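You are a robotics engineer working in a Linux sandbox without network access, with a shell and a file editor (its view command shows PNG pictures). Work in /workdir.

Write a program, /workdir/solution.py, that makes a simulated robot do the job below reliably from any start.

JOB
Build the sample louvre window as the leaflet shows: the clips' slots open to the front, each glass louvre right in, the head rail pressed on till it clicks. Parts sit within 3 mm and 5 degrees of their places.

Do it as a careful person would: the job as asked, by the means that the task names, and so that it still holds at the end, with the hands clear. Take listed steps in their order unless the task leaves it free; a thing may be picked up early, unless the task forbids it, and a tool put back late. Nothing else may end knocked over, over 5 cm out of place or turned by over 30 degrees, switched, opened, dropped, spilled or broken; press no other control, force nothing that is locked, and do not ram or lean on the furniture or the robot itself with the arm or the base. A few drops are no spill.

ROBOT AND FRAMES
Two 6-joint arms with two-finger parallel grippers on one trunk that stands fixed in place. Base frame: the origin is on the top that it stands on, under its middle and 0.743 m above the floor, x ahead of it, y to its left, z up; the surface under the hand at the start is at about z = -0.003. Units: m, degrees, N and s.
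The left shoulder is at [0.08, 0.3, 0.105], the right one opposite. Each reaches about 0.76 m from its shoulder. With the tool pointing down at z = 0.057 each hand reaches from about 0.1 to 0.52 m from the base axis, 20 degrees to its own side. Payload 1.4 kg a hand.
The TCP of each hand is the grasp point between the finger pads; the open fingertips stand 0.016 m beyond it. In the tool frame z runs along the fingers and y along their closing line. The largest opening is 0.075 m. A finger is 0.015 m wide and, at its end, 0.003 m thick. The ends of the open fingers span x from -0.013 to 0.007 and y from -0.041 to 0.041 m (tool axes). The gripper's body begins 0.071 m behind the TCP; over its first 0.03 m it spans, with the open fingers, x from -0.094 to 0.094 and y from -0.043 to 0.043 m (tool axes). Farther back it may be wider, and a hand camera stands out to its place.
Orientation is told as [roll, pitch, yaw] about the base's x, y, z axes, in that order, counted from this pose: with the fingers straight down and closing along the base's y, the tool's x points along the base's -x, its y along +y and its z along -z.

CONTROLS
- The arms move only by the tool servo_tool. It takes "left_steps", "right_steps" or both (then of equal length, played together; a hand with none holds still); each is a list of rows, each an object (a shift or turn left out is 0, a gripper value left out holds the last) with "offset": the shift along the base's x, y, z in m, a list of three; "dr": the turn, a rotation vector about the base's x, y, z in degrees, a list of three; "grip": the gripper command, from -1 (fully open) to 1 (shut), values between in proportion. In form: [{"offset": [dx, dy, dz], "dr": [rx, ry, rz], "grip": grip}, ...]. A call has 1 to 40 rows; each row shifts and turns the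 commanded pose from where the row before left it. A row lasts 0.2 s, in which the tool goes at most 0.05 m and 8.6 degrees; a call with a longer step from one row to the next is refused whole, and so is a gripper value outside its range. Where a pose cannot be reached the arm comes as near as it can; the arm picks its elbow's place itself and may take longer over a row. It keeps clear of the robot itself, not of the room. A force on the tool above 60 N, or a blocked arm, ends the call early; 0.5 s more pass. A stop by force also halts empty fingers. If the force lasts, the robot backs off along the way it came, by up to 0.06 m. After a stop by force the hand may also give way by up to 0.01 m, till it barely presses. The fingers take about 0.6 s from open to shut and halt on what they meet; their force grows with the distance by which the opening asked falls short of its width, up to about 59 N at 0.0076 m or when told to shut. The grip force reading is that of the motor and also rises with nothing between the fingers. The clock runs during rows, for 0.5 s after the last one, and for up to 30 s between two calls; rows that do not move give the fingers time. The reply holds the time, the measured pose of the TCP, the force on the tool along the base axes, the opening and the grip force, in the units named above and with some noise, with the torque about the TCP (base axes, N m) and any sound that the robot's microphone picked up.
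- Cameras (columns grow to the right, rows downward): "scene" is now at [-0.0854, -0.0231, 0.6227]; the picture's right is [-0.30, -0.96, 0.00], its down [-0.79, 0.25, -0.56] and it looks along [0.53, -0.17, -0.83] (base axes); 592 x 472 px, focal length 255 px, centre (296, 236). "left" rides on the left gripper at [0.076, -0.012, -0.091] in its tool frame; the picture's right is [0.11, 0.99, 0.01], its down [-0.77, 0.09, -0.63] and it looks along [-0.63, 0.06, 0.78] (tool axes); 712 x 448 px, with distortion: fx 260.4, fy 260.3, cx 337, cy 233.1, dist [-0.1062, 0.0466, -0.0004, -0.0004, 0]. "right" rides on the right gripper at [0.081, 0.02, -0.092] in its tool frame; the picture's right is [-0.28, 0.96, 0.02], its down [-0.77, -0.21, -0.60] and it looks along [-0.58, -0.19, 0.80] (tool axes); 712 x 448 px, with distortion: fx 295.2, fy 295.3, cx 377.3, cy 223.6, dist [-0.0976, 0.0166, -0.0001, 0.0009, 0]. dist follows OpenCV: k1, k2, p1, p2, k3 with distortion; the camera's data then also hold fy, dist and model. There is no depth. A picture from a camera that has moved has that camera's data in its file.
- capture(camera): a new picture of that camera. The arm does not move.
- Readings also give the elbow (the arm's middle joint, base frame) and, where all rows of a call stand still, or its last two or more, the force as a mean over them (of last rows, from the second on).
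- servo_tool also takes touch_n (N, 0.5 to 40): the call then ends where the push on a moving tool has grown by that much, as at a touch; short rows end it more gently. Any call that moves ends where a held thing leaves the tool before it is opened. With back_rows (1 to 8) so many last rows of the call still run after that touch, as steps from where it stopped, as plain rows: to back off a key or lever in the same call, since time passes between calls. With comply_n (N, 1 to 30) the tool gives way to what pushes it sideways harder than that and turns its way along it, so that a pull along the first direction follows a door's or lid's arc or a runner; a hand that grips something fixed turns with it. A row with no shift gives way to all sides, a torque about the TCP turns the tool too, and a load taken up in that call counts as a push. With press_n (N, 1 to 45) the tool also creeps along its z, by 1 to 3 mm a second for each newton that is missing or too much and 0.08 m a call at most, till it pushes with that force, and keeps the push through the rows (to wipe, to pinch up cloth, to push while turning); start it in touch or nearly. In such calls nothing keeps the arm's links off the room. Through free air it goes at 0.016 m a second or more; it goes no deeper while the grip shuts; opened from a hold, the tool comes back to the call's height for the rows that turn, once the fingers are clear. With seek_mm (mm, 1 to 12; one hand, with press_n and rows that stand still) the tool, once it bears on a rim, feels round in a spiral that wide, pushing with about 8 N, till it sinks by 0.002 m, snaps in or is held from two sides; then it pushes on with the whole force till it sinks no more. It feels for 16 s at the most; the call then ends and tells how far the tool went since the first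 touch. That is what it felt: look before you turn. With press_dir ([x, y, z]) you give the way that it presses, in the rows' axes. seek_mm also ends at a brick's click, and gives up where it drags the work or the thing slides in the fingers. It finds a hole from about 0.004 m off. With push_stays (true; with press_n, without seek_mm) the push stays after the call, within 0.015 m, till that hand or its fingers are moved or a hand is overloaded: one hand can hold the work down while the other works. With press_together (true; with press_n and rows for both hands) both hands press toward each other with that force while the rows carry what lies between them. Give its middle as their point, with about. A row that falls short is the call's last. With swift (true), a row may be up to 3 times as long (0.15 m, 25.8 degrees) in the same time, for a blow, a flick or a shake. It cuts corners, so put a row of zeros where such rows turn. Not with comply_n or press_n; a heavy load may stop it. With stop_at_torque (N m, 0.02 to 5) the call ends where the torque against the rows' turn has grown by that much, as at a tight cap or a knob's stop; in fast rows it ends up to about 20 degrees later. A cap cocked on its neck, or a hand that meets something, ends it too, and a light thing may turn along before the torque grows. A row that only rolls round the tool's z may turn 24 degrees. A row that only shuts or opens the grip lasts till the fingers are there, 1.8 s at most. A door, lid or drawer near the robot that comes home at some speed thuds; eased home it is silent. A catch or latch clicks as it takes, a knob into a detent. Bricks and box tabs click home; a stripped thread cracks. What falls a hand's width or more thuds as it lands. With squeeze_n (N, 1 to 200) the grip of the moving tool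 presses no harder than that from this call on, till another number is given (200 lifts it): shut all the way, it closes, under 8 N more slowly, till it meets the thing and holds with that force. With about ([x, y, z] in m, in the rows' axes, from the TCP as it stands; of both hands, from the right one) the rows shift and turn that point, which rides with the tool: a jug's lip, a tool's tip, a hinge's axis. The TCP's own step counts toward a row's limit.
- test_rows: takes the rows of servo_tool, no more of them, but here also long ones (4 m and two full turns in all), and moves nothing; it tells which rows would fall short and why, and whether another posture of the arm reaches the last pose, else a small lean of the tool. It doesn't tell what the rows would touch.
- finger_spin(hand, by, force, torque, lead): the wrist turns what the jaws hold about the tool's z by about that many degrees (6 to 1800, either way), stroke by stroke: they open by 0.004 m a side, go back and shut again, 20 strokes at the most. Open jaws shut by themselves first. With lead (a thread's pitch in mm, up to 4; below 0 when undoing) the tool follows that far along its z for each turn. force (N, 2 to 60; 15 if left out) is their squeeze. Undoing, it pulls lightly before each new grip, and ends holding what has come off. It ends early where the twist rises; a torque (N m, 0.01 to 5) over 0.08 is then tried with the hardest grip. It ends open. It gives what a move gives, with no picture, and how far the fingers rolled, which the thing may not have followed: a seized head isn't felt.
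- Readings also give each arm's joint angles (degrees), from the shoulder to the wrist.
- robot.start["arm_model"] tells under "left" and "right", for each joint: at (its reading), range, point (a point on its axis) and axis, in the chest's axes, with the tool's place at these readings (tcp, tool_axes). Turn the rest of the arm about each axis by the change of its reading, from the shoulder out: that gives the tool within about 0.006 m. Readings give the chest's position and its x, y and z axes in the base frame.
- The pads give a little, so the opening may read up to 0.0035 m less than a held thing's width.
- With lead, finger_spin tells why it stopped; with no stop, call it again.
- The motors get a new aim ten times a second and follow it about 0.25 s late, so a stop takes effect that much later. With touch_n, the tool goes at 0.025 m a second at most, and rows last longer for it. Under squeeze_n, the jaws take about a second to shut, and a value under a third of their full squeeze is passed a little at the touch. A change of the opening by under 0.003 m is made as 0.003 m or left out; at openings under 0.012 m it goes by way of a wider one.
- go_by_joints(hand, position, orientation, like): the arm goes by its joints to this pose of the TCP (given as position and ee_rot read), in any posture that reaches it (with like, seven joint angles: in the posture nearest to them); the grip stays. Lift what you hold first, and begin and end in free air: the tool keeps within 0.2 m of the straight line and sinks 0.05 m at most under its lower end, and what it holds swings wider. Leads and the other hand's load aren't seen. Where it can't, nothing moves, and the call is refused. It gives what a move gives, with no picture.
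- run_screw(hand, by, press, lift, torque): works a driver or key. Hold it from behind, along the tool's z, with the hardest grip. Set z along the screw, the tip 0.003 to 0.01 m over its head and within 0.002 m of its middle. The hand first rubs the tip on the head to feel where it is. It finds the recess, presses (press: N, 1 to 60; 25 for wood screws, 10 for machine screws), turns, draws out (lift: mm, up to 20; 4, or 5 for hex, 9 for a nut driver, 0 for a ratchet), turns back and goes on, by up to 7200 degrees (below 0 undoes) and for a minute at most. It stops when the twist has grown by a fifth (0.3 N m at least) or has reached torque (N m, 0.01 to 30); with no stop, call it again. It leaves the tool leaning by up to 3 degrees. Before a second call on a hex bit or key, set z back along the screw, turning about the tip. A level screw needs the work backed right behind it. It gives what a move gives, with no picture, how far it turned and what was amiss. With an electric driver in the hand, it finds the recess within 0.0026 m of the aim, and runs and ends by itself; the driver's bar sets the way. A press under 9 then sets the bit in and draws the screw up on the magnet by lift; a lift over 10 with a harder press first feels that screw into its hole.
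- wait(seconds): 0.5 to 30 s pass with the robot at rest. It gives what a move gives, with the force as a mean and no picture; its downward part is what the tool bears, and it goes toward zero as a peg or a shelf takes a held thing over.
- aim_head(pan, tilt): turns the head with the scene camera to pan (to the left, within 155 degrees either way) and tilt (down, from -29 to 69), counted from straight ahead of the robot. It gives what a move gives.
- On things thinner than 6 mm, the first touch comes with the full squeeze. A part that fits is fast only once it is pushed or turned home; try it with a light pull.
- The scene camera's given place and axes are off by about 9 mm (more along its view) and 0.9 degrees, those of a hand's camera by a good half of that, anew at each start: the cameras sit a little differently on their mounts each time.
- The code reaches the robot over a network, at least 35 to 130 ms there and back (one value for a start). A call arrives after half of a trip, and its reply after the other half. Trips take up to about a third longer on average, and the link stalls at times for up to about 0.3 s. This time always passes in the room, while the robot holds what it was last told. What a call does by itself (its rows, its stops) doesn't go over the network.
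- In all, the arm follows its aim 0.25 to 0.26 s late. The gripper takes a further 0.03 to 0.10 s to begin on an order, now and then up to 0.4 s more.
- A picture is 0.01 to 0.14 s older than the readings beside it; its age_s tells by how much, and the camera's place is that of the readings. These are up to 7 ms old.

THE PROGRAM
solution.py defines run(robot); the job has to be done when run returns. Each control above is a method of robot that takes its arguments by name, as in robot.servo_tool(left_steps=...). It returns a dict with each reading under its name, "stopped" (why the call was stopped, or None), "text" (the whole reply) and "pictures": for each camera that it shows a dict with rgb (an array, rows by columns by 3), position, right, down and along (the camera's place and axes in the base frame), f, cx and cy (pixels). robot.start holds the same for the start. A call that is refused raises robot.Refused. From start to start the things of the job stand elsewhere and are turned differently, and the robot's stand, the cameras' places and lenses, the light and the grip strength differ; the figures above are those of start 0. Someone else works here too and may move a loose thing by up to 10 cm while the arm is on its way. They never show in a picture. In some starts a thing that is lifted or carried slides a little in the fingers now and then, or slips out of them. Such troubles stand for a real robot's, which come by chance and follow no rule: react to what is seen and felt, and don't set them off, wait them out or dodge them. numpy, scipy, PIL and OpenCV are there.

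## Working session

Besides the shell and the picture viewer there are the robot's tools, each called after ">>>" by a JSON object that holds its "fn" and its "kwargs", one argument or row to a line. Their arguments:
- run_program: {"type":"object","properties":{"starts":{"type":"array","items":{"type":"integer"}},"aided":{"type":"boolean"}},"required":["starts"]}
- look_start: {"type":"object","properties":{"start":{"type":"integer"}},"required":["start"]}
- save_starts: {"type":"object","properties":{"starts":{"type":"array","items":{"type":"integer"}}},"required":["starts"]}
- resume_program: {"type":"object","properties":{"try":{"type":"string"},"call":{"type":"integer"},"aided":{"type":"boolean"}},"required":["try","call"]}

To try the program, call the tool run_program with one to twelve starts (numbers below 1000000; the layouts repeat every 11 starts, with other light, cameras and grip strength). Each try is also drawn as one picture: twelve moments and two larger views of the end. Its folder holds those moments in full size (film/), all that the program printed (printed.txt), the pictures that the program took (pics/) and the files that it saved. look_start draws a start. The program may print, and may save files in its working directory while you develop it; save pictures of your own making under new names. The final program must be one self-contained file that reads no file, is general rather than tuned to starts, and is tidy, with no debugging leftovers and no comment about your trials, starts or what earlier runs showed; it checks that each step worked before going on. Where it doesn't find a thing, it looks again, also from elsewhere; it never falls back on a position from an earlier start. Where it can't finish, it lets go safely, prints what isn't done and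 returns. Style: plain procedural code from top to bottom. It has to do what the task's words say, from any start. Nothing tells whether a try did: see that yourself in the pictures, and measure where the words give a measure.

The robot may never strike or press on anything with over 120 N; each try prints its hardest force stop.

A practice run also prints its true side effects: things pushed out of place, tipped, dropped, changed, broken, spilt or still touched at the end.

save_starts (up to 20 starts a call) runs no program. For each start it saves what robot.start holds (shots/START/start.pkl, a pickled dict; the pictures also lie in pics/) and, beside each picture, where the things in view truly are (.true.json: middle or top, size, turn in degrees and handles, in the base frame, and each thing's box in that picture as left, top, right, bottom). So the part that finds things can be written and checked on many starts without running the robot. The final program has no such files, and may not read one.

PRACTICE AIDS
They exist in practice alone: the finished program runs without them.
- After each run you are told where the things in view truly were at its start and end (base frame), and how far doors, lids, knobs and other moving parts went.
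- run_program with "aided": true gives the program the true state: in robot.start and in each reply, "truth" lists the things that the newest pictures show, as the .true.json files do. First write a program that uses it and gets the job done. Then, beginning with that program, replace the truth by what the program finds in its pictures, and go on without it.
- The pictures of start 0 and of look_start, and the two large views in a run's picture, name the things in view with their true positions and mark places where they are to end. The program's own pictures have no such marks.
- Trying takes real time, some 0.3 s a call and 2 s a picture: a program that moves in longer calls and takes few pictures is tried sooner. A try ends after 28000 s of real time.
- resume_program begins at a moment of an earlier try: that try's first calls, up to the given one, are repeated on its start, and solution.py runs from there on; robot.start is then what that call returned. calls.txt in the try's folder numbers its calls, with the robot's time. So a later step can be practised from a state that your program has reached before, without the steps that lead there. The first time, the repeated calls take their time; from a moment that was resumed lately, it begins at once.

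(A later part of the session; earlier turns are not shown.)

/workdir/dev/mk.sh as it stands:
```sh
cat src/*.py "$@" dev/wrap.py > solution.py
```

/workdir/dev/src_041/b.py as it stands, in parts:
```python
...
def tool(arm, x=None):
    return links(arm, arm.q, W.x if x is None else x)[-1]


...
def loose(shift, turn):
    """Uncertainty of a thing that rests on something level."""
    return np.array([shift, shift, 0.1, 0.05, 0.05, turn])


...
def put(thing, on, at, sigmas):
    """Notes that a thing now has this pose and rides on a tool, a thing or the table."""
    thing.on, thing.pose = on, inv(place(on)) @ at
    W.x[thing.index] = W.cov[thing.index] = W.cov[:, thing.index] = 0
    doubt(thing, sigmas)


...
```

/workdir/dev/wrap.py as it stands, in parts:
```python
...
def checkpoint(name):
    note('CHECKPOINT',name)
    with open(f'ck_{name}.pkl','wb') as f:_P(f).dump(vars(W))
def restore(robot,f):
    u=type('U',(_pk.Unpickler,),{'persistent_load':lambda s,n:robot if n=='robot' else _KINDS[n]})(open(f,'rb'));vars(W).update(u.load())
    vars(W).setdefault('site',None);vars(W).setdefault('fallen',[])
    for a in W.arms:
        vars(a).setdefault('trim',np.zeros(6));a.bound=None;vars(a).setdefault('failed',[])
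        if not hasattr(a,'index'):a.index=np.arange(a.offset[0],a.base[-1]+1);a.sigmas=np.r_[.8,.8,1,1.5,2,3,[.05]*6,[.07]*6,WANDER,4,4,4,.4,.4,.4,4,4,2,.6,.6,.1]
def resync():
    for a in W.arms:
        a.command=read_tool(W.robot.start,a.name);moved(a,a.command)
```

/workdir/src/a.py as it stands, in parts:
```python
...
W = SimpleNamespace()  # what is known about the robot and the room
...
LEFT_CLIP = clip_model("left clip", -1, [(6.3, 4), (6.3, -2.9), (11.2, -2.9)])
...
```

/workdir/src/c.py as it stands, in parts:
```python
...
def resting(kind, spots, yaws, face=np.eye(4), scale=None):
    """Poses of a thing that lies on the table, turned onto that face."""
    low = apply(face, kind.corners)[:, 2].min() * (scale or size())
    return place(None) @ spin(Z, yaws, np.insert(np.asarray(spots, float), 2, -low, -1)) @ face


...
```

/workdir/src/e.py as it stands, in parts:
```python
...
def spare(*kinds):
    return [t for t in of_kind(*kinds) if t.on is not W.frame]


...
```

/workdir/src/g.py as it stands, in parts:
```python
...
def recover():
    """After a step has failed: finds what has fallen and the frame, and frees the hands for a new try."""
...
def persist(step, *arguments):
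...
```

```bash
cd /workdir && cat src/d.py && grep -n "" runs/041_start59/out.txt | grep -A14 "CHECKPOINT G2" | cut -c1-200
```

```text
# ------------------------------------------------------------------ moving

POLE = np.array([(0, 0, 20, 60), (0, 0, 55, 55)] + [(-z / 10, 0, z, 38) for z in range(100, 600, 35)], float)
PLATES = np.array([(-20, 70, -400, -200, -10, 22), (-20, 70, 200, 400, -10, 22)], float)
STIFFNESS = np.array([24, 24, 24, 3, 3, 3])  # N mm per square degree
FRICTION = np.array([0.17, 0.33, 0.3, 0.33, 0.25, 0.25])  # what each joint trails by as it moves
JOINT_COST = np.array([1, 1, 1, 0.6, 0.5, 0.25])


def room(centres, radii, skip=(), most=55):
    """Free space between each ball and the things on the table."""
    gap, radii = np.full(len(centres), float(most)), np.broadcast_to(radii, len(centres))
    for thing in W.things:
        if not among(thing, skip):
            at, s = place(thing), size(thing)
            near = norm(centres - apply(at, thing.kind.middle * s), axis=1) < thing.kind.radius * s + most + radii
            if near.any():
                d = box_distance(thing.kind.hull * s, apply(inv(at), centres[near])) - radii[near]
                gap[near] = np.minimum(gap[near], d)
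    return gap


def clearance(arm, q, width=None, skip=()):
    """Least free space round the arm and its load for each row of joint readings."""
    centres, radii = balls(arm, q, width)
    load = held(arm)
    if load and not among(load, skip):
        points = np.r_[load.kind.corners, load.kind.points[::8]] * size()
        carried = links(arm, q, W.x)[-1] @ inv(tool(arm)) @ place(load)
        centres = np.concatenate([centres, apply(carried, points)], 1)
        radii, skip = np.r_[radii, np.zeros(len(points))], (*skip, load)
    own = norm(centres[:, 19:, None] - centres[:, None, :7], axis=3) - radii[19:, None] - radii[:7]
    lens = box_distance(PLATES, apply(chain(arm, q)[-1] @ arm.mount, -14 * Z)) - 52
    centres, radii, other = centres[:, 4:], radii[4:], other_arm(arm)
    fixed = np.r_[np.column_stack(balls(other, other.q)), POLE]
    flat, flat_radii = centres.reshape(-1, 3), np.tile(radii, len(q))
    boxes = np.r_[PLATES, [(W.unseen / 1.6, 1000, -1000, 1000, -100, W.unseen)]]
    gap = np.minimum.reduce([(cdist(flat, fixed[:, :3]) - fixed[:, 3]).min(1), box_distance(boxes, flat),
                             flat[:, 2] - place(None)[2, 3]]) - flat_radii
    gap = np.minimum(gap, room(flat, flat_radii, skip))
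    return np.minimum.reduce([gap.reshape(len(q), -1).min(1), own.min((1, 2)), lens])


def apart(arm, q, other_q):
    """Least distance between the two arms at these joint readings."""
    (a, a_radii), (b, b_radii) = balls(arm, q), balls(other_arm(arm), other_q)
    return (cdist(a, b) - a_radii[:, None] - b_radii).min()


def start_afresh(arm):
    """Counts the next rows from where the arm is, as it didn't get to where it was sent."""
    arm.trim = np.zeros(6)
    arm.command = order(arm, arm.q)


def servo(arm, rows, **options):
    """Runs rows of the servo tool and takes in the readings. False if it was stopped."""
    reply = W.robot.servo_tool(**{arm.name + "_steps": rows}, **options)
    W.heard += str(reply.get("heard") or "")
    for each in W.arms:
        each.width, each.force = reply[each.name + "_width"] * 1000, np.array(reply[each.name + "_force"])
        moved(each, read_tool(reply, each.name))
    short = reply["stopped"] or any("out of reach" in key for key in reply)
    if short:
        start_afresh(arm)
    for thing in filter(None, map(held, W.arms)):
        if thing.on.width < 1:
            put(thing, None, resting(thing.kind, middle(thing)[:2], yaw_of(place(thing))), loose(4, 4))
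            W.fallen.append(thing)
            raise Trouble("the " + thing.kind.name + " slipped out of the fingers")
    return not short


def send(arm, commands, still=1, **options):
    """Runs the tool through commanded poses and some rows of standing still."""
    poses = np.array([arm.command, *commands])
    steps = minus(poses[1:], poses[:-1]) if len(commands) else []
    rows = [{"offset": (s[:3] / 1000).tolist(), "dr": s[3:].tolist()} for s in steps]
    rows += [{"offset": [0, 0, 0]}] * still
    arm.command = poses[-1]
    return all(servo(arm, rows[i:i + 40], **options) for i in range(0, len(rows), 40))


def set_opening(arm, width, **options):
    for _ in range(3):
        if servo(arm, [{"grip": float(np.clip(1 - width / 37.5, -1, 1))}], **options):
            return


def line(a, b, step=25.0, turn=6.0):
    d = minus(b, a)
    count = int(max(norm(d[:3]) / step, norm(d[3:]) / turn)) + 1
    return plus(a, np.outer(np.arange(1, count + 1) / count, d))


def give(arm, q, point):
    """How far each joint gives way to one newton that pushes this point of the tool upward."""
    heights = np.array([apply(chain(arm, q + d)[-1], point)[2] for d in np.eye(7, 6)])
    return (heights[:6] - heights[6]) / STIFFNESS


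def order(arm, q):
    """The tool command for these joint readings, allowing for the sag under the hand's load."""
    load = held(arm)
    if load:
        q = q + load.kind.weight * size() ** 3 * give(arm, q, load.pose[:3, 3])
    return chain(arm, np.minimum(q + arm.trim, HIGHEST - 0.5))[-1]


def follow(arm, way, **options):
    """Takes the arm through these joint readings, leading each joint by what it trails by."""
    commands, lead = [arm.command], np.zeros(6)
    for q, change in zip(way, np.diff(np.r_[[arm.q], way], axis=0)):
        lead = np.clip(lead + change / 0.15, -1, 1)
        commands += list(line(commands[-1], order(arm, q + lead * FRICTION), 45, 8.3))
    return send(arm, commands[1:], **options)


def glide(arm, *targets, step=25.0, **options):
    """Moves the tool along straight lines."""
    poses = [tool(arm)]
    for target in targets:
        poses += list(line(poses[-1], target, step, min(step, 6)))
    return follow(arm, solve(arm, np.array(poses[1:])), **options)


def settle(arm, target, tolerance=1.5, rounds=3):
    """After a move to a target in free air: adds to the commands what the soft joints fall short by."""
    for left in range(rounds, -1, -1):
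        miss = minus(target, tool(arm))
        arm.trim = arm.trim + 0.4 * np.clip(solve(arm, target) - arm.q, -1.5, 1.5)
        if not left or max(norm(miss[:3]), 1.5 * norm(miss[3:])) < tolerance or not glide(arm, target, step=4):
            return


def between(a, b, step):
    return np.linspace(a, b, int(norm((b - a) * JOINT_COST) / step) + 2)


def route(arm, goal, gap):
    """Corners of a free way in joint space, or None."""
    start = arm.q
    ends = np.array([start, goal])
    need = min(gap, clearance(arm, ends).min() - 2)
    if clearance(arm, between(start, goal, 2)).min() > need:
        return ends
    share = np.clip(W.random.uniform(-0.3, 1.3, (600, 4)), 0, 1)
    share[::2, 1:3] = share[::2, :1]
    nodes = start + share[:, [0, 1, 1, 1, 2, 2]] * (goal - start)
    nodes[:, 1:5] += share[:, 3:] ** 2 * (resting_joints(arm) - nodes)[:, 1:5]
    nodes += W.random.normal((0, -0.6, -0.3, -0.5, 0, 0), 1, (600, 6)) * W.random.uniform(2, 25, (600, 1))
    nodes = nodes[leeway(nodes) > 4]
    nodes = nodes[abs(angles(arm, chain(arm, nodes)[-1]) - nodes).max(1) < 1]
    nodes = np.r_[ends, nodes[clearance(arm, nodes) > gap + 3]]
    cost, free = cdist(nodes * JOINT_COST, nodes * JOINT_COST) + 5, set()
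    for _ in range(400):
        before = dijkstra(cost, indices=1, return_predecessors=True)[1]
        if before[0] < 0:
            break
        way = [0]
        while way[-1] != 1:
            way.append(before[way[-1]])
        for a, b in zip(way, way[1:]):
            if (a, b) not in free and clearance(arm, between(nodes[a], nodes[b], 2)).min() <= need:
                cost[a, b] = cost[b, a] = np.inf
                cost[max(a, b)] += 3
                break
            free.add((a, b))
        else:
            return nodes[way]
    return None


def travel(arm, goal):
    """Takes the arm to these joint readings, round whatever is in the way."""
    for _ in range(2):
        way = next((w for w in (route(arm, goal, gap) for gap in (22, 22, 16, 10)) if w is not None), None)
        if way is None or leeway(goal) < 0:
            break
        steps = np.concatenate([between(a, b, 4)[1:] for a, b in zip(way, way[1:])])
        if follow(arm, steps, still=2) and abs(goal - arm.q).max() < 5:
            arm.trim = arm.trim + 0.6 * np.clip(goal - arm.q, -1.5, 1.5)
            if abs(goal - arm.q).max() > 2.5 or abs(arm.trim).max() > 2.5: note("off", arm.name, goal - arm.q, arm.trim)  # dev
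            return True
        print("afresh", arm.name, goal - arm.q)  # dev
        start_afresh(arm)
    return False


def aloft(arm, bearing, reach, height, tilt):
    """A tool pose in the arm's own upright plane, with the fingers tilted outward."""
    return spin(Z, bearing, arm.shoulder * (1, 1, 0)) @ spin(Y, 180 - tilt, (reach, 0, height))


def resting_joints(arm):
    return solve(arm, aloft(arm, 5 if arm is W.right else -15, 260, 360, 52))


def rest(arm):
    return travel(arm, resting_joints(arm))


def look(arm, target, distance, side=Z, cone=50, thing=None, whim=5, across=0 * X):
    """A picture of a point, taken by that hand from about that distance and side, or None."""
    other, lenses = other_arm(arm), pose(turn=Rotation.random(6000, W.random).as_rotvec(degrees=True))
    back = apply(lenses, (0, 0.25, -0.97))
    off = np.degrees(np.arccos(np.clip(back @ side / norm(side), -1, 1)))
    lenses[:, :3, 3] = target + back * distance * W.random.uniform(0.9, 1.15, (len(back), 1))
    q = solve(arm, lenses @ inv(arm.mount))
    cost = norm((q - arm.q) * JOINT_COST, axis=1) / 2 + off + whim * W.random.random(len(q))
    ranks = np.argsort(cost + 150 * abs(lenses[:, :3, 1] @ across))
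    for i in ranks[((leeway(q) > 4) & (q[:, 1] > -25) & (off < cone))[ranks]][:150]:
        gap = min(clearance(arm, q[[i]])[0], apart(arm, q[i], other.q if other.bound is None else other.bound))
        sight = target + grid((-10, 10), (-10, 10), 10), lenses[i, :3, 3]
        if gap > 25 and not covered(*sight, whole(thing), [other]).any() and travel(arm, q[i]):
            return take(arm)
    return None
399:  @378 CHECKPOINT G2
400:  @378 shift left clip 98 right [370.26   0.29  22.55] [360.   0.] -160.00000000000003
401:   #381 r left cl98 m0.77 n256 s1
402:  @383 picked left clip 46.199999999999996 [ 0.54 -0.34  2.96  0.21 -0.14 -0.08]
403:   #385 r left cl98 m0.75 n250 s0
404:  @385 grip [-1.54 -0.03 -2.52 -0.05 -0.26  0.11]
405:   #387 r left cl98 m0.77 n252 s0
406:   #392 r left cl98 m0.72 n255 s2
407:   #395 r left cl98 m0.71 n250 s1
408:  @397 picked left clip 46.199999999999996 [ 1.65  0.41  1.5   0.27  0.3  -0.26]
409:   #399 r left cl98 m0.73 n173 s1
410:  @399 grip [-2.75 -0.11  0.24  0.03 -0.73  0.4 ]
411:  !! 400 ['stopped in row 13 (right hand): the held thing left the tool; the commanded pose is now the measured one', 'thud', 'stopped in row 13 (right hand)']
412:Trying again: the left clip slipped out of the fingers
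413:  @402 search frame [ 349.6  -160.1   108.11]
```

```bash
cd /workdir && grep -A40 "CHECKPOINT G2" runs/041_start59/out.txt | tail -27 | cut -c1-160; cat > dev/t5.py <<'EOF'


def run(robot):
    restore(robot,'/workdir/runs/041_start59/ck_G2.pkl')
    resync()
    for a in W.arms:a.width=robot.start[a.name+'_width']*1e3;a.trim*=0
    t=spare(LEFT_CLIP)[0]
    put(t,None,resting(t.kind,tool(W.right)[:2,3],130),loose(4,4));W.fallen.append(t);t.home=(None,t.pose)
    recover()
    checkpoint('found')
    persist(fit_clip,LEFT_CLIP,3)
EOF
sh dev/mk.sh dev/t5.py
```

```text
  @402 search frame [ 349.6  -160.1   108.11]
  @403 cands []
  @404 cands []
  @407 cands [0.91]
   #407 s frame80 m0.76 n272 s7
  @409 cands [0.75]
   #409 l frame80 m0.62 n809 s7
  @409 found [ 351.26 -157.64  108.19] [   0.01   -0.   -154.26]
  @409 search left clip [402.81  -6.79  22.3 ]
   #410 l frame80 m0.66 n777 s2
  @410 cands []
  @411 cands []
   #414 s frame80 m0.80 n312 s3
  @414 cands [0.7  0.69 0.76]
   #414 s left cl98 m0.59 n67 s0
  @416 cands []
  @418 cands []
   #420 r frame80 m0.62 n182 s2
  @420 cands []
   #422 r frame80 m0.57 n226 s3
  @422 cands [0.64 0.69]
   #422 r left cl98 m0.60 n116 s0
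   #424 r frame80 m0.65 n73 s3
  @424 cands []
   #426 l frame80 m0.57 n154 s6
  @426 cands []
   #428 r frame80 m0.70 n83 s1
```

>>> {"fn": "resume_program", "kwargs": {
  "try": "041_start59",
  "call": 400
}}

```text
start 59: the program ran to its end; ended at 1439 s after 203 calls; force stops 0; side effects: none; picture: runs/043_start59/film.png
truly, at the start (base frame, m): louvre frame middle [0.426, -0.136, 0.106], turned -148.0 degrees; left blade clip middle [0.116, -0.092, 0.02], turned -83.0 degrees; right blade clip middle [0.424, -0.289, 0.02], turned 97.0 degrees; glass louvre middle [0.33, 0.216, 0.045], turned 124.0 degrees; left blade clip middle [0.198, 0.036, 0.02], turned -73.0 degrees; right blade clip middle [0.489, -0.412, 0.02], turned -38.0 degrees; glass louvre middle [0.297, 0.193, 0.045], turned 124.0 degrees; left blade clip middle [0.238, -0.051, 0.02], turned -46.0 degrees; right blade clip middle [0.584, -0.377, 0.02], turned -58.0 degrees; glass louvre middle [0.264, 0.17, 0.045], turned 124.0 degrees; left blade clip middle [0.366, -0.002, 0.02], turned 127.0 degrees; right blade clip middle [0.544, -0.475, 0.02], turned -73.0 degrees; glass louvre middle [0.23, 0.147, 0.045], turned 124.0 degrees; head rail middle [0.661, -0.315, 0.012], turned 97.0 degrees; blade stand middle [0.28, 0.181, 0.013], turned 124.0 degrees; leaflet middle [0.378, -0.553, 0.131], turned 125.0 degrees
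truly, at the end (base frame, m): louvre frame middle [0.344, -0.162, 0.106], turned -155.0 degrees; right blade clip middle [0.245, -0.209, 0.054], turned -157.0 degrees; glass louvre middle [0.339, -0.148, 0.06], turned -155.0 degrees; right blade clip middle [0.244, -0.208, 0.097], turned -155.0 degrees; glass louvre middle [0.339, -0.147, 0.102], turned -155.0 degrees; left blade clip middle [0.444, -0.116, 0.139], turned -155.0 degrees; right blade clip middle [0.584, -0.377, 0.02], turned -58.0 degrees; glass louvre middle [0.339, -0.148, 0.145], turned -155.0 degrees; left blade clip middle [0.374, 0.002, 0.019], turned 79.0 degrees; right blade clip middle [0.245, -0.208, 0.139], turned -157.0 degrees; glass louvre middle [0.23, 0.147, 0.045], turned 124.0 degrees; head rail middle [0.661, -0.315, 0.012], turned 97.0 degrees; leaflet middle [0.378, -0.553, 0.131], turned 125.0 degrees; blade stand middle [0.28, 0.181, 0.013], turned 124.0 degrees
```

```bash
cd /workdir && grep -v "^   #" runs/043_start59/out.txt | cut -c1-170 | head -70; tail -5 runs/043_start59/out.txt
```

```text
  @2 search frame [ 349.62 -160.01  108.13]
  @3 cands []
  @4 cands []
  @7 cands [0.91 0.84]
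  @9 cands [0.82]
  @9 found [ 349.   -158.88  108.21] [   0.01   -0.03 -154.39]
  @9 search left clip [390.48 -18.61  22.31]
  @10 cands []
  @11 cands []
  @13 cands []
  @16 cands [0.81 0.75]
  @18 cands []
  @20 cands [0.78 0.7 ]
  @22 cands []
  @24 cands []
  @26 cands []
  @28 cands [0.65]
  @30 cands []
  @32 cands []
  @35 cands []
  @37 cands [0.79]
  @39 cands [0.8]
  @39 letter [0 0]
  @43 cands []
  @45 cands []
  @47 cands []
  @50 cands [0.7]
  @52 cands [0.8]
  @54 cands [0.66 0.73]
  @56 cands []
  @58 cands [0.8]
  @60 cands [0.8]
  @62 cands []
  @64 cands [0.72]
  @66 cands [0.79]
  @69 cands [0.7]
  @71 cands []
  @73 cands []
  @75 cands []
  @77 cands [0.88]
  @79 cands [0.86 0.83]
  @79 letter [0 0]
  @81 letter [ 0.14 -0.02]
  @83 letter [0.83 0.58]
  @83 letter [0.83 0.58]
  @83 found [424.13  76.6   30.25] [-94.81  19.47 -64.27]
  @85 CHECKPOINT found
  @85 shift left clip 98 left [424.13  76.6   30.25] [380.  20.] 80.0
  @91 picked left clip 41.7 [-1.22  1.07 -2.56  0.22  0.3   0.01]
  @93 grip [ 4.52  0.25  6.52 -0.46  0.19 -0.3 ]
  @101 shift left clip 98 left [381.12  16.57  24.48] [360.   0.] 160.0
  @104 search left clip [381.12  16.57  24.48]
  @105 cands []
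  @106 cands []
  @109 cands [0.85 0.71 0.71]
  @111 cands []
  @113 cands [0.82 0.8 ]
  @115 cands []
  @117 cands [0.7]
  @119 cands []
  @121 cands []
  @123 cands [0.78]
  @125 cands []
  @127 cands [0.76]
  @130 cands []
  @132 cands [0.8]
  @135 cands [0.79 0.76]
  @135 letter [0.25 0.29]
  @137 letter [0.87 0.63]
  @137 letter [0.87 0.63]
  File "solution.py", line 1242, in search
    raise Lost("the " + thing.kind.name + " is not to be found")
<run_path>.Lost: the left clip is not to be found

cpu 218 real 605 calls 204
```

View /workdir/runs/043_start59/film.png

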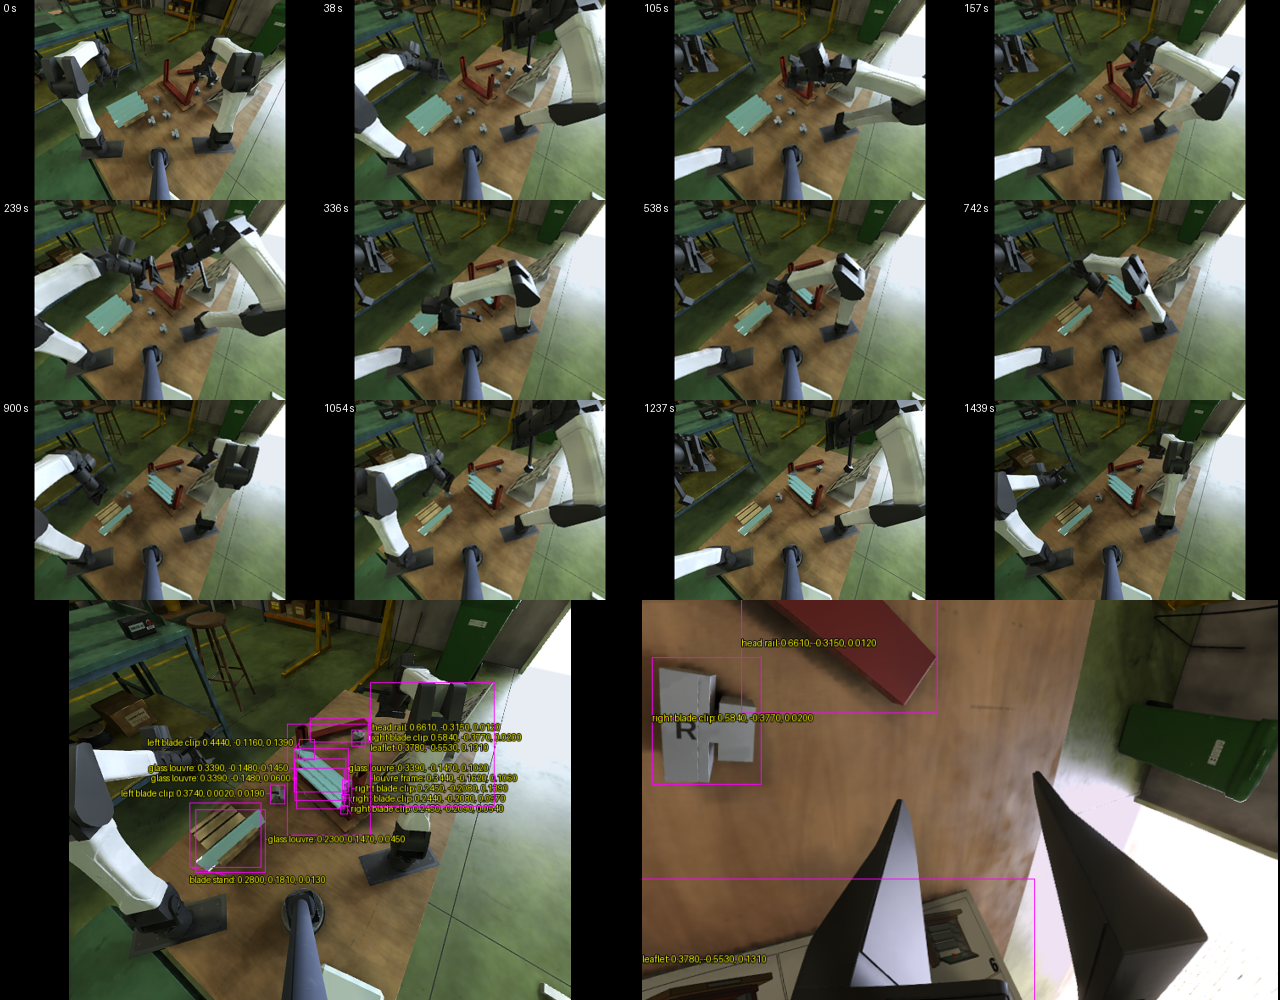

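```bash
cd /workdir && ls runs/043_start59/pics | head -100 | tr '\n' ' '; grep -v "^   #" runs/043_start59/out.txt | cut -c1-170 | sed -n 70,82p; cat dev/mont.py; cat dev/rp.py
```

```text
450_left.json 450_left.png 451_right.json 451_right.png 454_scene.json 454_scene.png 456_left.json 456_left.png 457_left.json 457_left.png 458_right.json 458_right.png 460_right.json 460_right.png 463_scene.json 463_scene.png 465_left.json 465_left.png 467_left.json 467_left.png 469_left.json 469_left.png 471_right.json 471_right.png 473_right.json 473_right.png 475_left.json 475_left.png 477_right.json 477_right.png 480_left.json 480_left.png 483_right.json 483_right.png 485_right.json 485_right.png 487_left.json 487_left.png 489_left.json 489_left.png 491_left.json 491_left.png 494_right.json 494_right.png 496_right.json 496_right.png 499_right.json 499_right.png 501_left.json 501_left.png 503_right.json 503_right.png 505_right.json 505_right.png 507_left.json 507_left.png 510_left.json 510_left.png 512_right.json 512_right.png 514_right.json 514_right.png 516_left.json 516_left.png 519_right.json 519_right.png 521_right.json 521_right.png 524_right.json 524_right.png 526_right.json 526_right.png 528_right.json 528_right.png 530_left.json 530_left.png 532_left.json 532_left.png 534_left.json 534_left.png 540_left.json 540_left.png 545_left.json 545_left.png 547_left.json 547_left.png 552_left.json 552_left.png 556_left.json 556_left.png 557_left.json 557_left.png 558_right.json 558_right.png 561_scene.json 561_scene.png 563_right.json 563_right.png 565_left.json 565_left.png   @137 letter [0.87 0.63]
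  @137 found [378.35   7.54  30.47] [-53.16 -75.52  38.81]
  @138 shift left clip 98 right [378.35   7.54  30.47] [300. -20.] -100.0
  @141 search left clip [378.35   7.54  30.47]
  @142 cands []
  @143 cands []
  @146 cands []
  @148 cands []
  @151 cands [0.85]
  @153 cands []
  @155 cands []
  @157 cands []
  @159 cands []
import sys,cv2,numpy as np
# usage: mont.py out cols scale rot180 files...
out,cols,sc,rot=sys.argv[1],int(sys.argv[2]),float(sys.argv[3]),int(sys.argv[4])
ims=[]
for f in sys.argv[5:]:
    i=cv2.imread(f)
    if rot and 'scene' not in f:i=i[::-1,::-1].copy()
    i=cv2.resize(i,None,fx=sc,fy=sc,interpolation=cv2.INTER_CUBIC if sc>1 else cv2.INTER_AREA)
    cv2.putText(i,f.split('/')[-1][:-4],(3,12),0,.4,(0,255,255),1)
    ims.append(i)
H=max(i.shape[0] for i in ims);W=max(i.shape[1] for i in ims)
rows=-(-len(ims)//cols);M=np.zeros((rows*H,cols*W,3),np.uint8)
for k,i in enumerate(ims):M[k//cols*H:k//cols*H+i.shape[0],k%cols*W:k%cols*W+i.shape[1]]=i
cv2.imwrite(out,M)
# replay(run, ck): continue a run offline from a checkpoint, with that run's own code (own=True) or the present one
exec(open('/workdir/dev/env.py').read())
sys.path.insert(0,'/workdir/dev');import lg
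class Re:
    fake=1;Refused=KeyError
    def __init__(s,run,n):s.all=lg.load(run);s.P=lg.pics(run);s.log=s.all[:n+1];s.start=s.all[0][2]
    def __getattr__(s,name):
        def f(**k):
            i=len(s.log)
            if i>=len(s.all) or i>s.until:raise End
            n,kk,r=s.all[i];assert n==name and kk.get('camera')==k.get('camera') and ('left_steps' in k)==('left_steps' in kk),(i,n,name);s.log.append(s.all[i])
            return {'pictures':{k['camera']:dict(r['pictures'][k['camera']],rgb=cv2.imread(s.P[i])[:,:,::-1].copy())}} if n=='capture' else r
        return f
def replay(run,ck,until=9999,own=True):
    import re
    if own:exec(open(f'runs/{run}/solution.py').read().split('# ---- dev wrapper')[0],globals());_KINDS.update({k.name:k for k in(FRAME,CLIP,LEFT_CLIP,RIGHT_CLIP,LOUVRE,RAIL,STAND,FULL_STAND,LEAFLET)})
    n=int(re.search(rf'@(\d+) CHECKPOINT {ck}\n',open(f'runs/{run}/out.txt').read())[1]) if ck else 0
    R=Re(run,n);R.until=until
    restore(R,f'runs/{run}/ck_{ck}.pkl') if ck else begin(R)
def goto(i):
    "follow the log's readings up to call i and take that picture"
    R=W.robot
    while len(R.log)<i:
        n,k,r=R.all[len(R.log)];R.log.append(0)
        if n!='capture':
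            for a in W.arms:moved(a,read_tool(r,a.name));a.width=r[a.name+'_width']*1e3
    return take(getattr(W,R.all[i][1]['camera'],None))
def resumed(run,ck,until=9999,own=True):
    "replay a resumed run; ck = path of the checkpoint it began from"
    if own:exec(open(f'runs/{run}/solution.py').read().split('# ---- dev wrapper')[0],globals());_KINDS.update({k.name:k for k in(FRAME,CLIP,LEFT_CLIP,RIGHT_CLIP,LOUVRE,RAIL,STAND,FULL_STAND,LEAFLET)})
    R=Re(run,0);R.until=until;restore(R,'runs/'+ck)
def show(calls,z=1):
    "draw the fit in observe() at these calls"
    ims={}
    def trace(shot,t,f,su):
        i=len(W.robot.log)-1
        if i in calls:
            im=ims.setdefault(i,draw(shot,z,[]))
            for u in outline(shot,f.pose,t.kind,in_view(shot,t,f.pose))[0]:cv2.circle(im,tuple(np.round((u+.5)*z-.5).astype(int).tolist()),1,(0,255,255),-1)
    globals()['trace']=trace;return ims
```

```bash
cd /workdir && cat src/c.py; sed -n 85,193p src/a.py
```

```text
# ------------------------------------------------------------------ seeing


def take(arm):
    """A picture from that hand (or, for None, the head), with its edges and colours."""
    name = arm.name if arm else "scene"
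    picture = W.robot.capture(camera=name)["pictures"][name]
    lens = np.array([[picture["f"], 0, picture["cx"]],
                     [0, picture.get("fy", picture["f"]), picture["cy"]], [0, 0, 1]])
    rgb = np.ascontiguousarray(picture["rgb"], np.uint8)
    maps = cv2.initUndistortRectifyMap(lens, np.array(picture.get("dist", np.zeros(5))), None, lens,
                                       rgb.shape[1::-1], cv2.CV_32FC1)
    rgb = cv2.remap(rgb, *maps, cv2.INTER_CUBIC, borderMode=cv2.BORDER_REPLICATE)
    shot = SimpleNamespace(arm=arm, at=read_camera(picture), lens=lens, last=np.array(rgb.shape[1::-1]) - 1,
                           tone=cv2.GaussianBlur(np.sqrt(rgb + np.float32(8)), (0, 0), 0.6))
    if arm:
        moved(arm, shot.at @ inv(arm.mount))

    soft = cv2.GaussianBlur(shot.tone, (0, 0), 0.6)
    gx, gy = cv2.Sobel(soft, -1, 1, 0), cv2.Sobel(soft, -1, 0, 1)
    angle = np.arctan2(2 * (gx * gy).sum(2), (gx * gx - gy * gy).sum(2)) / 2
    strength = np.sqrt((gx * gx + gy * gy).sum(2)) * 125
    faint = float(np.clip(1.6 * np.median(strength), 130, 260))
    edges = cv2.Canny(np.int16(strength * np.cos(angle)), np.int16(strength * np.sin(angle)),
                      faint, 1.7 * faint, L2gradient=True) > 0
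    shot.faint = faint / 1000
    shot.to_edge = np.array([
        cv2.distanceTransform(np.uint8(~edges | (abs(np.sin(angle - a)) > 0.28)), cv2.DIST_L2, 3)
        for a in np.arange(12) * np.pi / 12])

    r, g, b = 2 * np.log(soft).transpose(2, 0, 1)
    hue = np.dstack([r - g, g - b])
    hue -= np.median(lookup(shot, hue, bare_table(shot)), 0)
    table = np.clip(2 - norm(hue * (10, 6), axis=2), 0, 1)
    grey = np.clip(np.minimum(0.45 - abs(r - b), 0.3 - abs(r - g + 0.03)) / 0.15, 0, 1)
    ink = cv2.morphologyEx(g, cv2.MORPH_BLACKHAT, np.ones((25, 25)))
    shot.ink = cv2.GaussianBlur(np.clip(ink / 0.4, 0, 1), (0, 0), 2.5)
    shot.colours = {"grey": (grey * (1 - table / 2), table)}
    for colour, level in (("red", np.clip(hue[..., 0] - 0.25, r - g - 0.6, r - g - 0.3) / 0.25),
                          ("cyan", ((g + b) / 2 - r + 0.02) / 0.1)):
        shot.colours[colour] = np.clip(level, 0, 1), 1 - np.clip(level, 0, 1)
    return shot


def on_table(shot, step, height):
    """A grid of pixels, the points that they see at this height, and which of these are covered."""
    lens, at = camera(shot), grid(*(range(0, last + 1, step) for last in shot.last))
    rays = np.insert(at, 2, 1, 1) @ (lens[:3, :3] @ inv(shot.lens)).T
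    points = lens[:3, 3] + rays * (lens[2, 3] - height) / np.maximum(-rays[:, 2:], 0.01)
    return at, points, covered(points, lens[:3, 3])


def bare_table(shot):
    """Pixels that should show the table between the robot and the work."""
    at, points, hidden = on_table(shot, 10, 0)
    bare = (abs(points[:, 0] - 320) < 300) & (abs(points @ (0.5, 1, 0)) < 230) & ~hidden
    return at[bare] if bare.any() else at


def camera(shot, x=None):
    x = W.x if x is None else x
    at, i = (tool(shot.arm, x) @ shot.arm.mount, shot.arm.bracket) if shot.arm else (shot.at, W.head)
    return at @ pose(x[..., i[:3]], x[..., i[3:]])


def relative(shot, thing, x):
    """Pose of a thing before the camera, as if it had its nominal size."""
    m = inv(camera(shot, x)) @ place(thing, x)
    m[..., :3, 3] /= np.exp(x[..., thing.size, None])
    return m


def pixels(shot, points):
    return points[..., :2] / np.maximum(points[..., 2:], 1) * np.diag(shot.lens)[:2] + shot.lens[:2, 2]


def outline(shot, m, kind, which):
    """Pixels of a model's edge points, and the edges' normals there."""
    at = pixels(shot, apply(m, kind.points[which]))
    along = pixels(shot, apply(m, kind.points[which] + 0.1 * kind.directions[which])) - at
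    return at, along[..., ::-1] * (1, -1) / (norm(along, axis=-1, keepdims=True) + 1e-9)


def lookup(shot, image, at, *layer):
    u, v = np.moveaxis(np.clip(at + 0.5, 0, shot.last).astype(int), -1, 0)
    return image[(*layer, v, u)]


def in_picture(shot, at):
    return ((at > 3) & (at < shot.last - 3)).all(-1)


def nearness(shot, at, normals, reach):
    """1 on an edge that runs the same way, falling to 0 at so many pixels from it."""
    layer = np.round(np.arctan2(normals[..., 1], normals[..., 0]) * 12 / np.pi).astype(int) % 12
    near = np.maximum(1 - lookup(shot, shot.to_edge, at, layer) / reach, 0)
    return np.where(in_picture(shot, at), near, 0.2)


def covered(points, eye, but=(), arms=None):
    """Which points lie behind the arms, the head's pole or things other than these."""
    hidden = behind_balls(POLE[:-3, :3], POLE[:-3, 3] - 8, points, eye)
    for arm in W.arms if arms is None else arms:
        centres, radii = balls(arm, arm.q)
        hidden |= behind_balls(centres, radii + (0 if but and but[0].on is arm else 3), points, eye)
    for thing in W.things:
        if not among(thing, but):
            back, s = inv(place(thing)), size(thing)
            hidden |= behind_boxes(thing.kind.hull, apply(back, points) / s, apply(back, eye) / s)
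    return hidden


def in_view(shot, thing, m):
    """Indices of the edge points that the picture should show, some 3 pixels apart."""
    kind, lens = thing.kind, camera(shot)
    at = pixels(shot, apply(m, kind.points))
    i = np.flatnonzero(in_picture(shot, at) & (apply(m, kind.points)[:, 2] > 25))
    i = i[~behind_boxes(kind.boxes, kind.points[i], inv(m)[:3, 3])]
    i = i[np.unique(np.c_[at[i] // 3, kind.directions[i]], axis=0, return_index=True)[1]]
    return i[~covered(apply(lens, apply(m, kind.points[i]) * size(thing)), lens[:3, 3], [thing])]


def edge_offsets(shot, at, normals, reach):
    """Offset and strength of the best edge along each normal, to a fraction of a pixel."""
    steps = np.arange(-reach - 1, reach + 1.1, 0.5)
    across = at[:, None] + steps[:, None] * normals[:, None]
    profile = sum(cv2.remap(shot.tone, np.float32(across + side * normals[:, None, ::-1] * (1, -1)), None,
                            cv2.INTER_CUBIC, borderMode=cv2.BORDER_REPLICATE) for side in (-1.3, 0, 1.3)) / 3
    slope = norm(profile[:, 2:] - profile[:, :-2], axis=2)
    steps, a, b, c = steps[2:-2], slope[:, :-2], slope[:, 1:-1], slope[:, 2:]
    merit = ((b >= a) & (b > c) & (b > shot.faint)) * np.minimum(b, 0.8) * np.exp(-0.85 * (steps / reach) ** 2)
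    best = np.arange(len(at)), merit.argmax(1)
    a, b, c = a[best], b[best], c[best]
    return steps[best[1]] + (a - c) / 4 / np.minimum(a - 2 * b + c, -1e-6), b * (merit[best] > 0)


def rough_fit(shot, kind, m, cov, which):
    """Searches the poses that the uncertainty allows for the one nearest to the edges."""
    which = W.random.permutation(which)[:200]
    at, normals = outline(shot, m, kind, which)
    root, tries = np.linalg.cholesky(cov), W.random.normal(size=(2000, 6))
    spread = np.median(norm(outline(shot, plus(m, tries[:30] @ root.T), kind, which)[0] - at, axis=2))
    if spread < 1.5:
        return m
    tries = tries[:int(200 * spread)]
    for reach in np.geomspace(np.clip(spread, 3, 12), 2, int(np.clip(spread, 5, 12))):
        at = pixels(shot, apply(plus(m, tries @ root.T), kind.points[which]))
        merit = nearness(shot, at, normals, reach).mean(1) - 0.002 * (tries ** 2).sum(1)
        best = tries[np.argsort(-merit)[:30]]
        scatter = W.random.normal(size=(390, 30)) @ (best - best.mean(0)) / 10
        tries = np.r_[best[:5], np.tile(best, (13, 1)) + scatter]
    return plus(m, root @ best[0])


def fit(shot, thing, expected, cov):
    """Lays a thing's edges on the picture. None if too little of it is in view."""
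    kind, which = thing.kind, in_view(shot, thing, expected)
    if len(which) < 25:
        return None
    m = rough_fit(shot, kind, expected, cov, which)
    which = in_view(shot, thing, m)
    if len(which) < 25:
        return None
    noise = (0.13 + (0.25 * shot.lens[0, 0] / norm(apply(m, kind.middle))) ** 2) * max(1, len(which) / 60) ** 0.75
    for reach in (3, 2, 2, 1.5):
        at, normals = outline(shot, m, kind, which)
        offsets, strength = edge_offsets(shot, at, normals, reach)
        nudged = pixels(shot, apply(plus(m, np.eye(6) / 100), kind.points[which]))
        slopes, step = ((nudged - at) * normals).sum(2) * 100, np.zeros(6)
        for _ in range(4):
            miss = offsets - step @ slopes
            weights = np.minimum(strength / 0.6, 1) ** 2 / (1 + (miss * 4 / reach) ** 2) / noise
            information = slopes * weights @ slopes.T
            step = np.linalg.solve(information + inv(cov),
                                   slopes @ (weights * offsets) - inv(cov) @ minus(m, expected))
        m = plus(m, step)
    miss = offsets - step @ slopes
    hits = (strength > 0) * np.exp(-(miss / 0.7) ** 2)
    ends = hits[kind.directions[which, 0] == 0]  # the long edges alone would also match a shifted thing
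    return SimpleNamespace(pose=m, information=information, pull=slopes @ (weights * miss), count=len(which),
                           match=min(hits.mean(), 0.1 + 1.2 * ends.mean() if len(ends) > 9 else 1))


def linearised(shot, thing, x):
    m = relative(shot, thing, x)
    return m, minus(relative(shot, thing, x + np.eye(len(x)) / 1000), m).T * 1000


MODEL_ERROR = np.diag(np.square([0.15, 0.15, 0.3, 0.1, 0.1, 0.1]))


def expect(shot, thing):
    """A thing's pose before the camera, its uncertainty, and how it hangs on the unknowns."""
    expected, slopes = linearised(shot, thing, W.x)
    return expected, slopes @ W.cov @ slopes.T + 4 * MODEL_ERROR, slopes


def observe(shot, thing, sigmas=None):
    """Corrects the estimate by one thing in a picture, allowing for a move of that size.

    True if the thing is there, False if it isn't, None if its place is out of view.
    """
    expected, cov, slopes = expect(shot, thing)
    found = fit(shot, thing, expected, cov)
    if found is None:
        return None
    if sigmas is not None:
        shifts = slopes[:, thing.index] * sigmas
        other = fit(shot, thing, expected, cov + shifts @ shifts.T)
        found = other if other and other.match > found.match + 0.1 else found
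    surprise = minus(found.pose, expected)
    surprise = surprise @ inv(cov) @ surprise
    trace(shot, thing, found, surprise)  # dev
    tracked = surprise <= 15 and sigmas is not None and thing is not W.frame
    if found.match < (0.38 if tracked else 0.45) or (surprise > 25 and sigmas is None):
        return False
    if surprise > 15 and sigmas is not None:
        doubt(thing, sigmas)

    soften = inv(np.eye(6) + found.information @ MODEL_ERROR)
    information, x = soften @ found.information, W.x
    for _ in range(3):
        m, slopes = linearised(shot, thing, x)
        gain = W.cov @ slopes.T @ inv(np.eye(6) + information @ slopes @ W.cov @ slopes.T)
        x = W.x + gain @ (soften @ found.pull + information @ (minus(found.pose, m) + slopes @ (x - W.x)))
    cov = W.cov - gain @ information @ slopes @ W.cov
    W.x, W.cov = x, (cov + cov.T) / 2
    return True


def resting(kind, spots, yaws, face=np.eye(4), scale=None):
    """Poses of a thing that lies on the table, turned onto that face."""
    low = apply(face, kind.corners)[:, 2].min() * (scale or size())
    return place(None) @ spin(Z, yaws, np.insert(np.asarray(spots, float), 2, -low, -1)) @ face


def tint(shot, kind, face, scale, tries):
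    """How well the colours on and round a thing fit, for each try (x, y, yaw)."""
    m = inv(camera(shot)) @ spin(Z, tries[:, 2], tries * (1, 1, 0))
    core = apply(resting(kind, (0, 0), 0, face, scale), kind.core * scale)
    on, beside = (lookup(shot, colour, pixels(shot, apply(m, points))).mean(1)
                  for colour, points in zip(shot.colours[kind.colour], (core, kind.halo * scale)))
    return on * (0.3 + 0.7 * beside)


def likeness(shot, kind, face, scale, tries, reach):
    """How well edges and colours fit, for each try (x, y, yaw)."""
    m = inv(camera(shot)) @ resting(kind, tries[:, :2], tries[:, 2], face, scale)
    m[:, :3, 3] /= scale
    which = np.linspace(0, len(kind.points) - 1, 150).astype(int)
    eyes = inv(m)[:, :3, 3]
    _, first, group = np.unique(np.round(eyes / norm(eyes, axis=1)[:, None] * 5) @ (1, 11, 121),
                                return_index=True, return_inverse=True)
    shown = np.array([~behind_boxes(kind.boxes, kind.points[which], eye) for eye in eyes[first]])[group]
    edges = (nearness(shot, *outline(shot, m, kind, which), reach) * shown).sum(1) / (shown.sum(1) + 1)
    return edges * np.sqrt(tint(shot, kind, face, scale, tries))


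def find(shot, kind, face=np.eye(4), most=2, spot=0 * X, reach=np.inf):
    """The likeliest poses of things of this kind on the free table round a spot, with their likeness."""
    scale, lens = size(), camera(shot)
    step, turn, period = kind.spacing
    height = apply(resting(kind, (0, 0), 0, face, scale), kind.core[0] * scale)[2]
    points = grid(range(0, 860, step), range(-800, 360, step), height)
    at = pixels(shot, apply(inv(lens), points))
    points = points[in_picture(shot, at) & (lookup(shot, shot.colours[kind.colour][0], at) > 0.4)]
    points = points[(norm(points - spot, axis=1) < reach) & (box_distance(PLATES, points) > 8)]
    points = points[room(points, 0) > 8]
    points = points[~covered(points, lens[:3, 3])]
    if not len(points):
        return []
    yaws = np.arange(0, period, turn)
    tries = points[:, None] - apply(spin(Z, yaws) @ face, kind.core[0] * scale)
    tries[..., 2] = yaws
    tries, results, what = tries.reshape(-1, 3), [], (shot, kind, face, scale)
    merit = np.concatenate([tint(*what, part) for part in np.array_split(tries, 10)])
    tries = tries[np.argsort(-merit)[:3000 * most]]
    merit = np.concatenate([likeness(*what, part, 4) for part in np.array_split(tries, most)])
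    while len(tries) and len(results) < most:
        best = tries[merit.argmax()]
        far = norm(tries[:, :2] - best[:2], axis=1) > 34
        tries, merit = tries[far], merit[far]
        for width in (1, 0.5, 0.25):
            near = best + np.r_[[(0, 0, 0)], W.random.normal(size=(150, 3)) * (step, step, turn) * width]
            rates = likeness(*what, near, 2.5)
            best = near[rates.argmax()]
        results.append((rates.max(), resting(kind, best[:2], best[2], face, scale)))
    return sorted(results, key=lambda result: -result[0])
def behind_boxes(boxes, points, eye):
    ray = (eye - points + 1e-7)[:, None]
    a = (boxes[:, ::2] + 0.15 - points[:, None]) / ray
    b = (boxes[:, 1::2] - 0.15 - points[:, None]) / ray
    enter, leave = np.minimum(a, b).max(2), np.maximum(a, b).min(2)
    return (np.maximum(enter, 0) < np.minimum(leave, 1)).any(1)


def behind_balls(centres, radii, points, eye):
    outside = norm(centres - eye, axis=1) > radii + 15
    centres, radii, ray = centres[outside] - eye, radii[outside], points - eye
    dots, lengths = ray @ centres.T, (ray * ray).sum(1)[:, None]
    along = np.clip(dots / lengths, 0, 1)
    return (along * (along * lengths - 2 * dots) + (centres ** 2).sum(1) < radii ** 2).any(1)


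# ------------------------------------------------------------------ the parts at nominal size


def mirrored(*boxes):
    return list(boxes) + [(-b[1], -b[0]) + b[2:] for b in boxes]


def model(name, boxes, step, lines=(), weight=0, **more):
    """A union of boxes, with points and directions along its edges and further lines."""
    boxes, points, directions = np.array(boxes, float), [], []
    edges = [(np.array(a, float), np.array(b, float), False)
             for line in lines for a, b in zip(line, line[1:])]
    for box in boxes:
        corners = itertools.combinations(grid(*box.reshape(3, 2)), 2)
        edges += [(a, b, True) for a, b in corners if (a != b).sum() == 1]
    for a, b, of_box in edges:
        count, direction = max(1, int(norm(b - a) / step)), (b - a) / norm(b - a)
        p = a + np.outer((np.arange(count) + 0.5) / count, b - a)
        if of_box:
            around = grid((-0.2, 0.2), (-0.2, 0.2)) @ [np.roll(direction, 1), np.roll(direction, 2)]
            p = p[sum(box_distance(boxes, p + d) < 0 for d in around) % 2 == 1]
        points += list(p)
        directions += [direction] * len(p)
    low, high = boxes[:, ::2].min(0), boxes[:, 1::2].max(0)
    hull = np.array(more.pop("hull", [np.c_[low, high].ravel()]), float)
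    return SimpleNamespace(name=name, weight=weight, boxes=boxes, hull=hull, points=np.array(points),
                           directions=np.array(directions), corners=grid(*np.c_[low, high]),
                           middle=(low + high) / 2, radius=norm(high - low) / 2, **more)


def grips_round(point, turn, backs):
    """Tool poses that close along the turned y axis through a point, from all sides."""
    return np.array([pose(point, turn) @ spin(Y, angle) @ spin(Z, flip, (0, 0, -back))
                     for back in backs for flip in (0, 180) for angle in range(0, 360, 10)])


def clip_model(name, side, letter):
    """x runs from the foot to the slotted face; the slot opens toward side * y."""
    boxes = [(-17, -3, -12, 12, -20, 20), (-3, 0.4, -4.5, 4.5, -20, 20), (0.4, 17, -22, 22, -20, 20)]
    slot = [[(17, side * y, z) for y, z in
             ((22, 16.8), (18, 12.2), (-15.8, -11.6), (-12, -17.1), (19.3, 4.8), (22, 4.8))]]
    grips = [grips_round(point, turn, [back]) for back in (8, 17, 24)
             for point, turn in (((8, 0, 0), 0 * Z), ((0, 0, 0), 90 * Z), ((5, 0, 0), 90 * X))]
    return model(name, boxes, 1.5, slot if side else (), side=side, letter=letter, colour="grey",
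                 core=grid((-10, 8), (-8, 8), (-10, 15)), spacing=(3, 10, 360),
                 halo=apply(spin(Z, np.arange(0, 360, 30)), (50, 0, 10)), grips=np.concatenate(grips),
                 faces=pose(turn=[0 * X, 90 * X, 90 * X, 90 * Y, -90 * Y, -90 * X, -90 * X, 180 * X])
                 @ spin(Z, [0, 0, 30, 0, 0, 0, -30, 0]))


JAMB_X, JAMB_TOP, SILL_TOP, CLIP_X, CLIP_HEIGHT, SLOT_SLOPE = 113, 202, 32, 103, 40, 35

# The frame's front, marked by the nose of the sill, is its -y.
FRAME = model(
    "frame",
    [(-145, 145, -55, 55, 0, 16), (-125, 125, -22, 22, 16, 32), (-100, 100, -30, -22, 17, 24)]
    + mirrored((120.5, 122.9, -12.5, 12.5, 32, 202), (103.1, 122.9, -14.9, -12.5, 32, 202),
               (103.1, 122.9, 12.5, 14.9, 32, 202), (103.1, 105.5, 5, 12.5, 32, 202),
               (103.1, 105.5, -12.5, -5, 32, 202)),
    3, hull=[(-145, 145, -55, 55, 0, 16), (-125, 125, -30, 22, 16, 32)]
    + mirrored((103, 123, -15, 15, 32, 202)), colour="red", spacing=(6, 4, 360), faces=spin(X, [0]),
    halo=grid((-150, 150), (-45, 45), (50, 120, 190)),
    core=np.r_[grid((-113, 113), 0, (130, 70, 100, 160, 190)), grid((0, -70, 70), (-19, 19), 28)])
CLIP = clip_model("clip", 0, None)
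LEFT_CLIP = clip_model("left clip", -1, [(6.3, 4), (6.3, -2.9), (11.2, -2.9)])
RIGHT_CLIP = clip_model("right clip", 1, [(11, 3.3), (11, -3.3), (7, -3.3), (6, -1.8), (7, 0.2), (11, 0.2),
                                          (7.8, 0.2), (5.9, 3.2)])
LOUVRE = model("louvre", [(-97.7, 97.7, -3, 3, -35, 35)], 2, weight=2.3,
               grips=np.array([spin(Y, 180 + tilt, (0, 0, 27)) @ spin(Z, flip)
                               for tilt in (0, 8, -8, 16, -16) for flip in (0, 180)]))
RAIL = model("head rail", [(-125, 125, -18, 18, 0, 15.5)] + mirrored((107, 119, -11.5, 11.5, -10, 0)),
             2, weight=1.4, colour="red", spacing=(5, 4, 180),
             halo=np.r_[grid((-90, 0, 90), (-40, 40), 20), grid((-145, 145), (-9, 0, 9), 20)],
             core=grid((0, -60, 60, -115, 115), (-9, 9), 12), faces=spin(X, [0, 90, -90, 180]),
             grips=np.concatenate([grips_round((x, 0, 8), 0 * Z, (6, 14)) for x in (0, -45, 45, -90, 90)]))
STAND_SLOTS = (-57, -19, 19, 57)
STAND = model("stand", [(-65, 65, -74, 74, 0, 26)], 3)
# The leaflet is a board that leans back, printed with a title and four by three panels.
LEAFLET = model("leaflet", [(-210, 210, 0, 2, 0, 305)], 6, hull=[(-212, 212, -2, 60, 0, 307), (-212, 212, 0, 165, 0, 130)])
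LEAFLET_INK = np.array([(-198, 158, -1, 1, 275, 297), (103, 195, -1, 1, 25, 62)]
                       + [(x - 30, x + 30, -1, 1, z, z + 60) for x in (-152, -51, 50) for z in (12, 100, 189)]
                       + [(121, 181, -1, 1, z, z + 60) for z in (100, 189)], float)


def loaded_stand(slots):
    slots = sorted(slots, key=abs)
    return model("stand with louvres", [*STAND.boxes, *[(-97.7, 97.7, y - 3, y + 3, 8, 78) for y in slots]],
                 3, colour="cyan", spacing=(5, 4, 180 if len(slots) == 4 else 360), faces=spin(X, [0]),
                 core=grid((0, -88, 88), slots, (68, 35)),
                 halo=np.r_[grid((-120, 120), slots, 50), grid((-60, 0, 60), (-95, 95), 50)])


FULL_STAND = loaded_stand(STAND_SLOTS)
```

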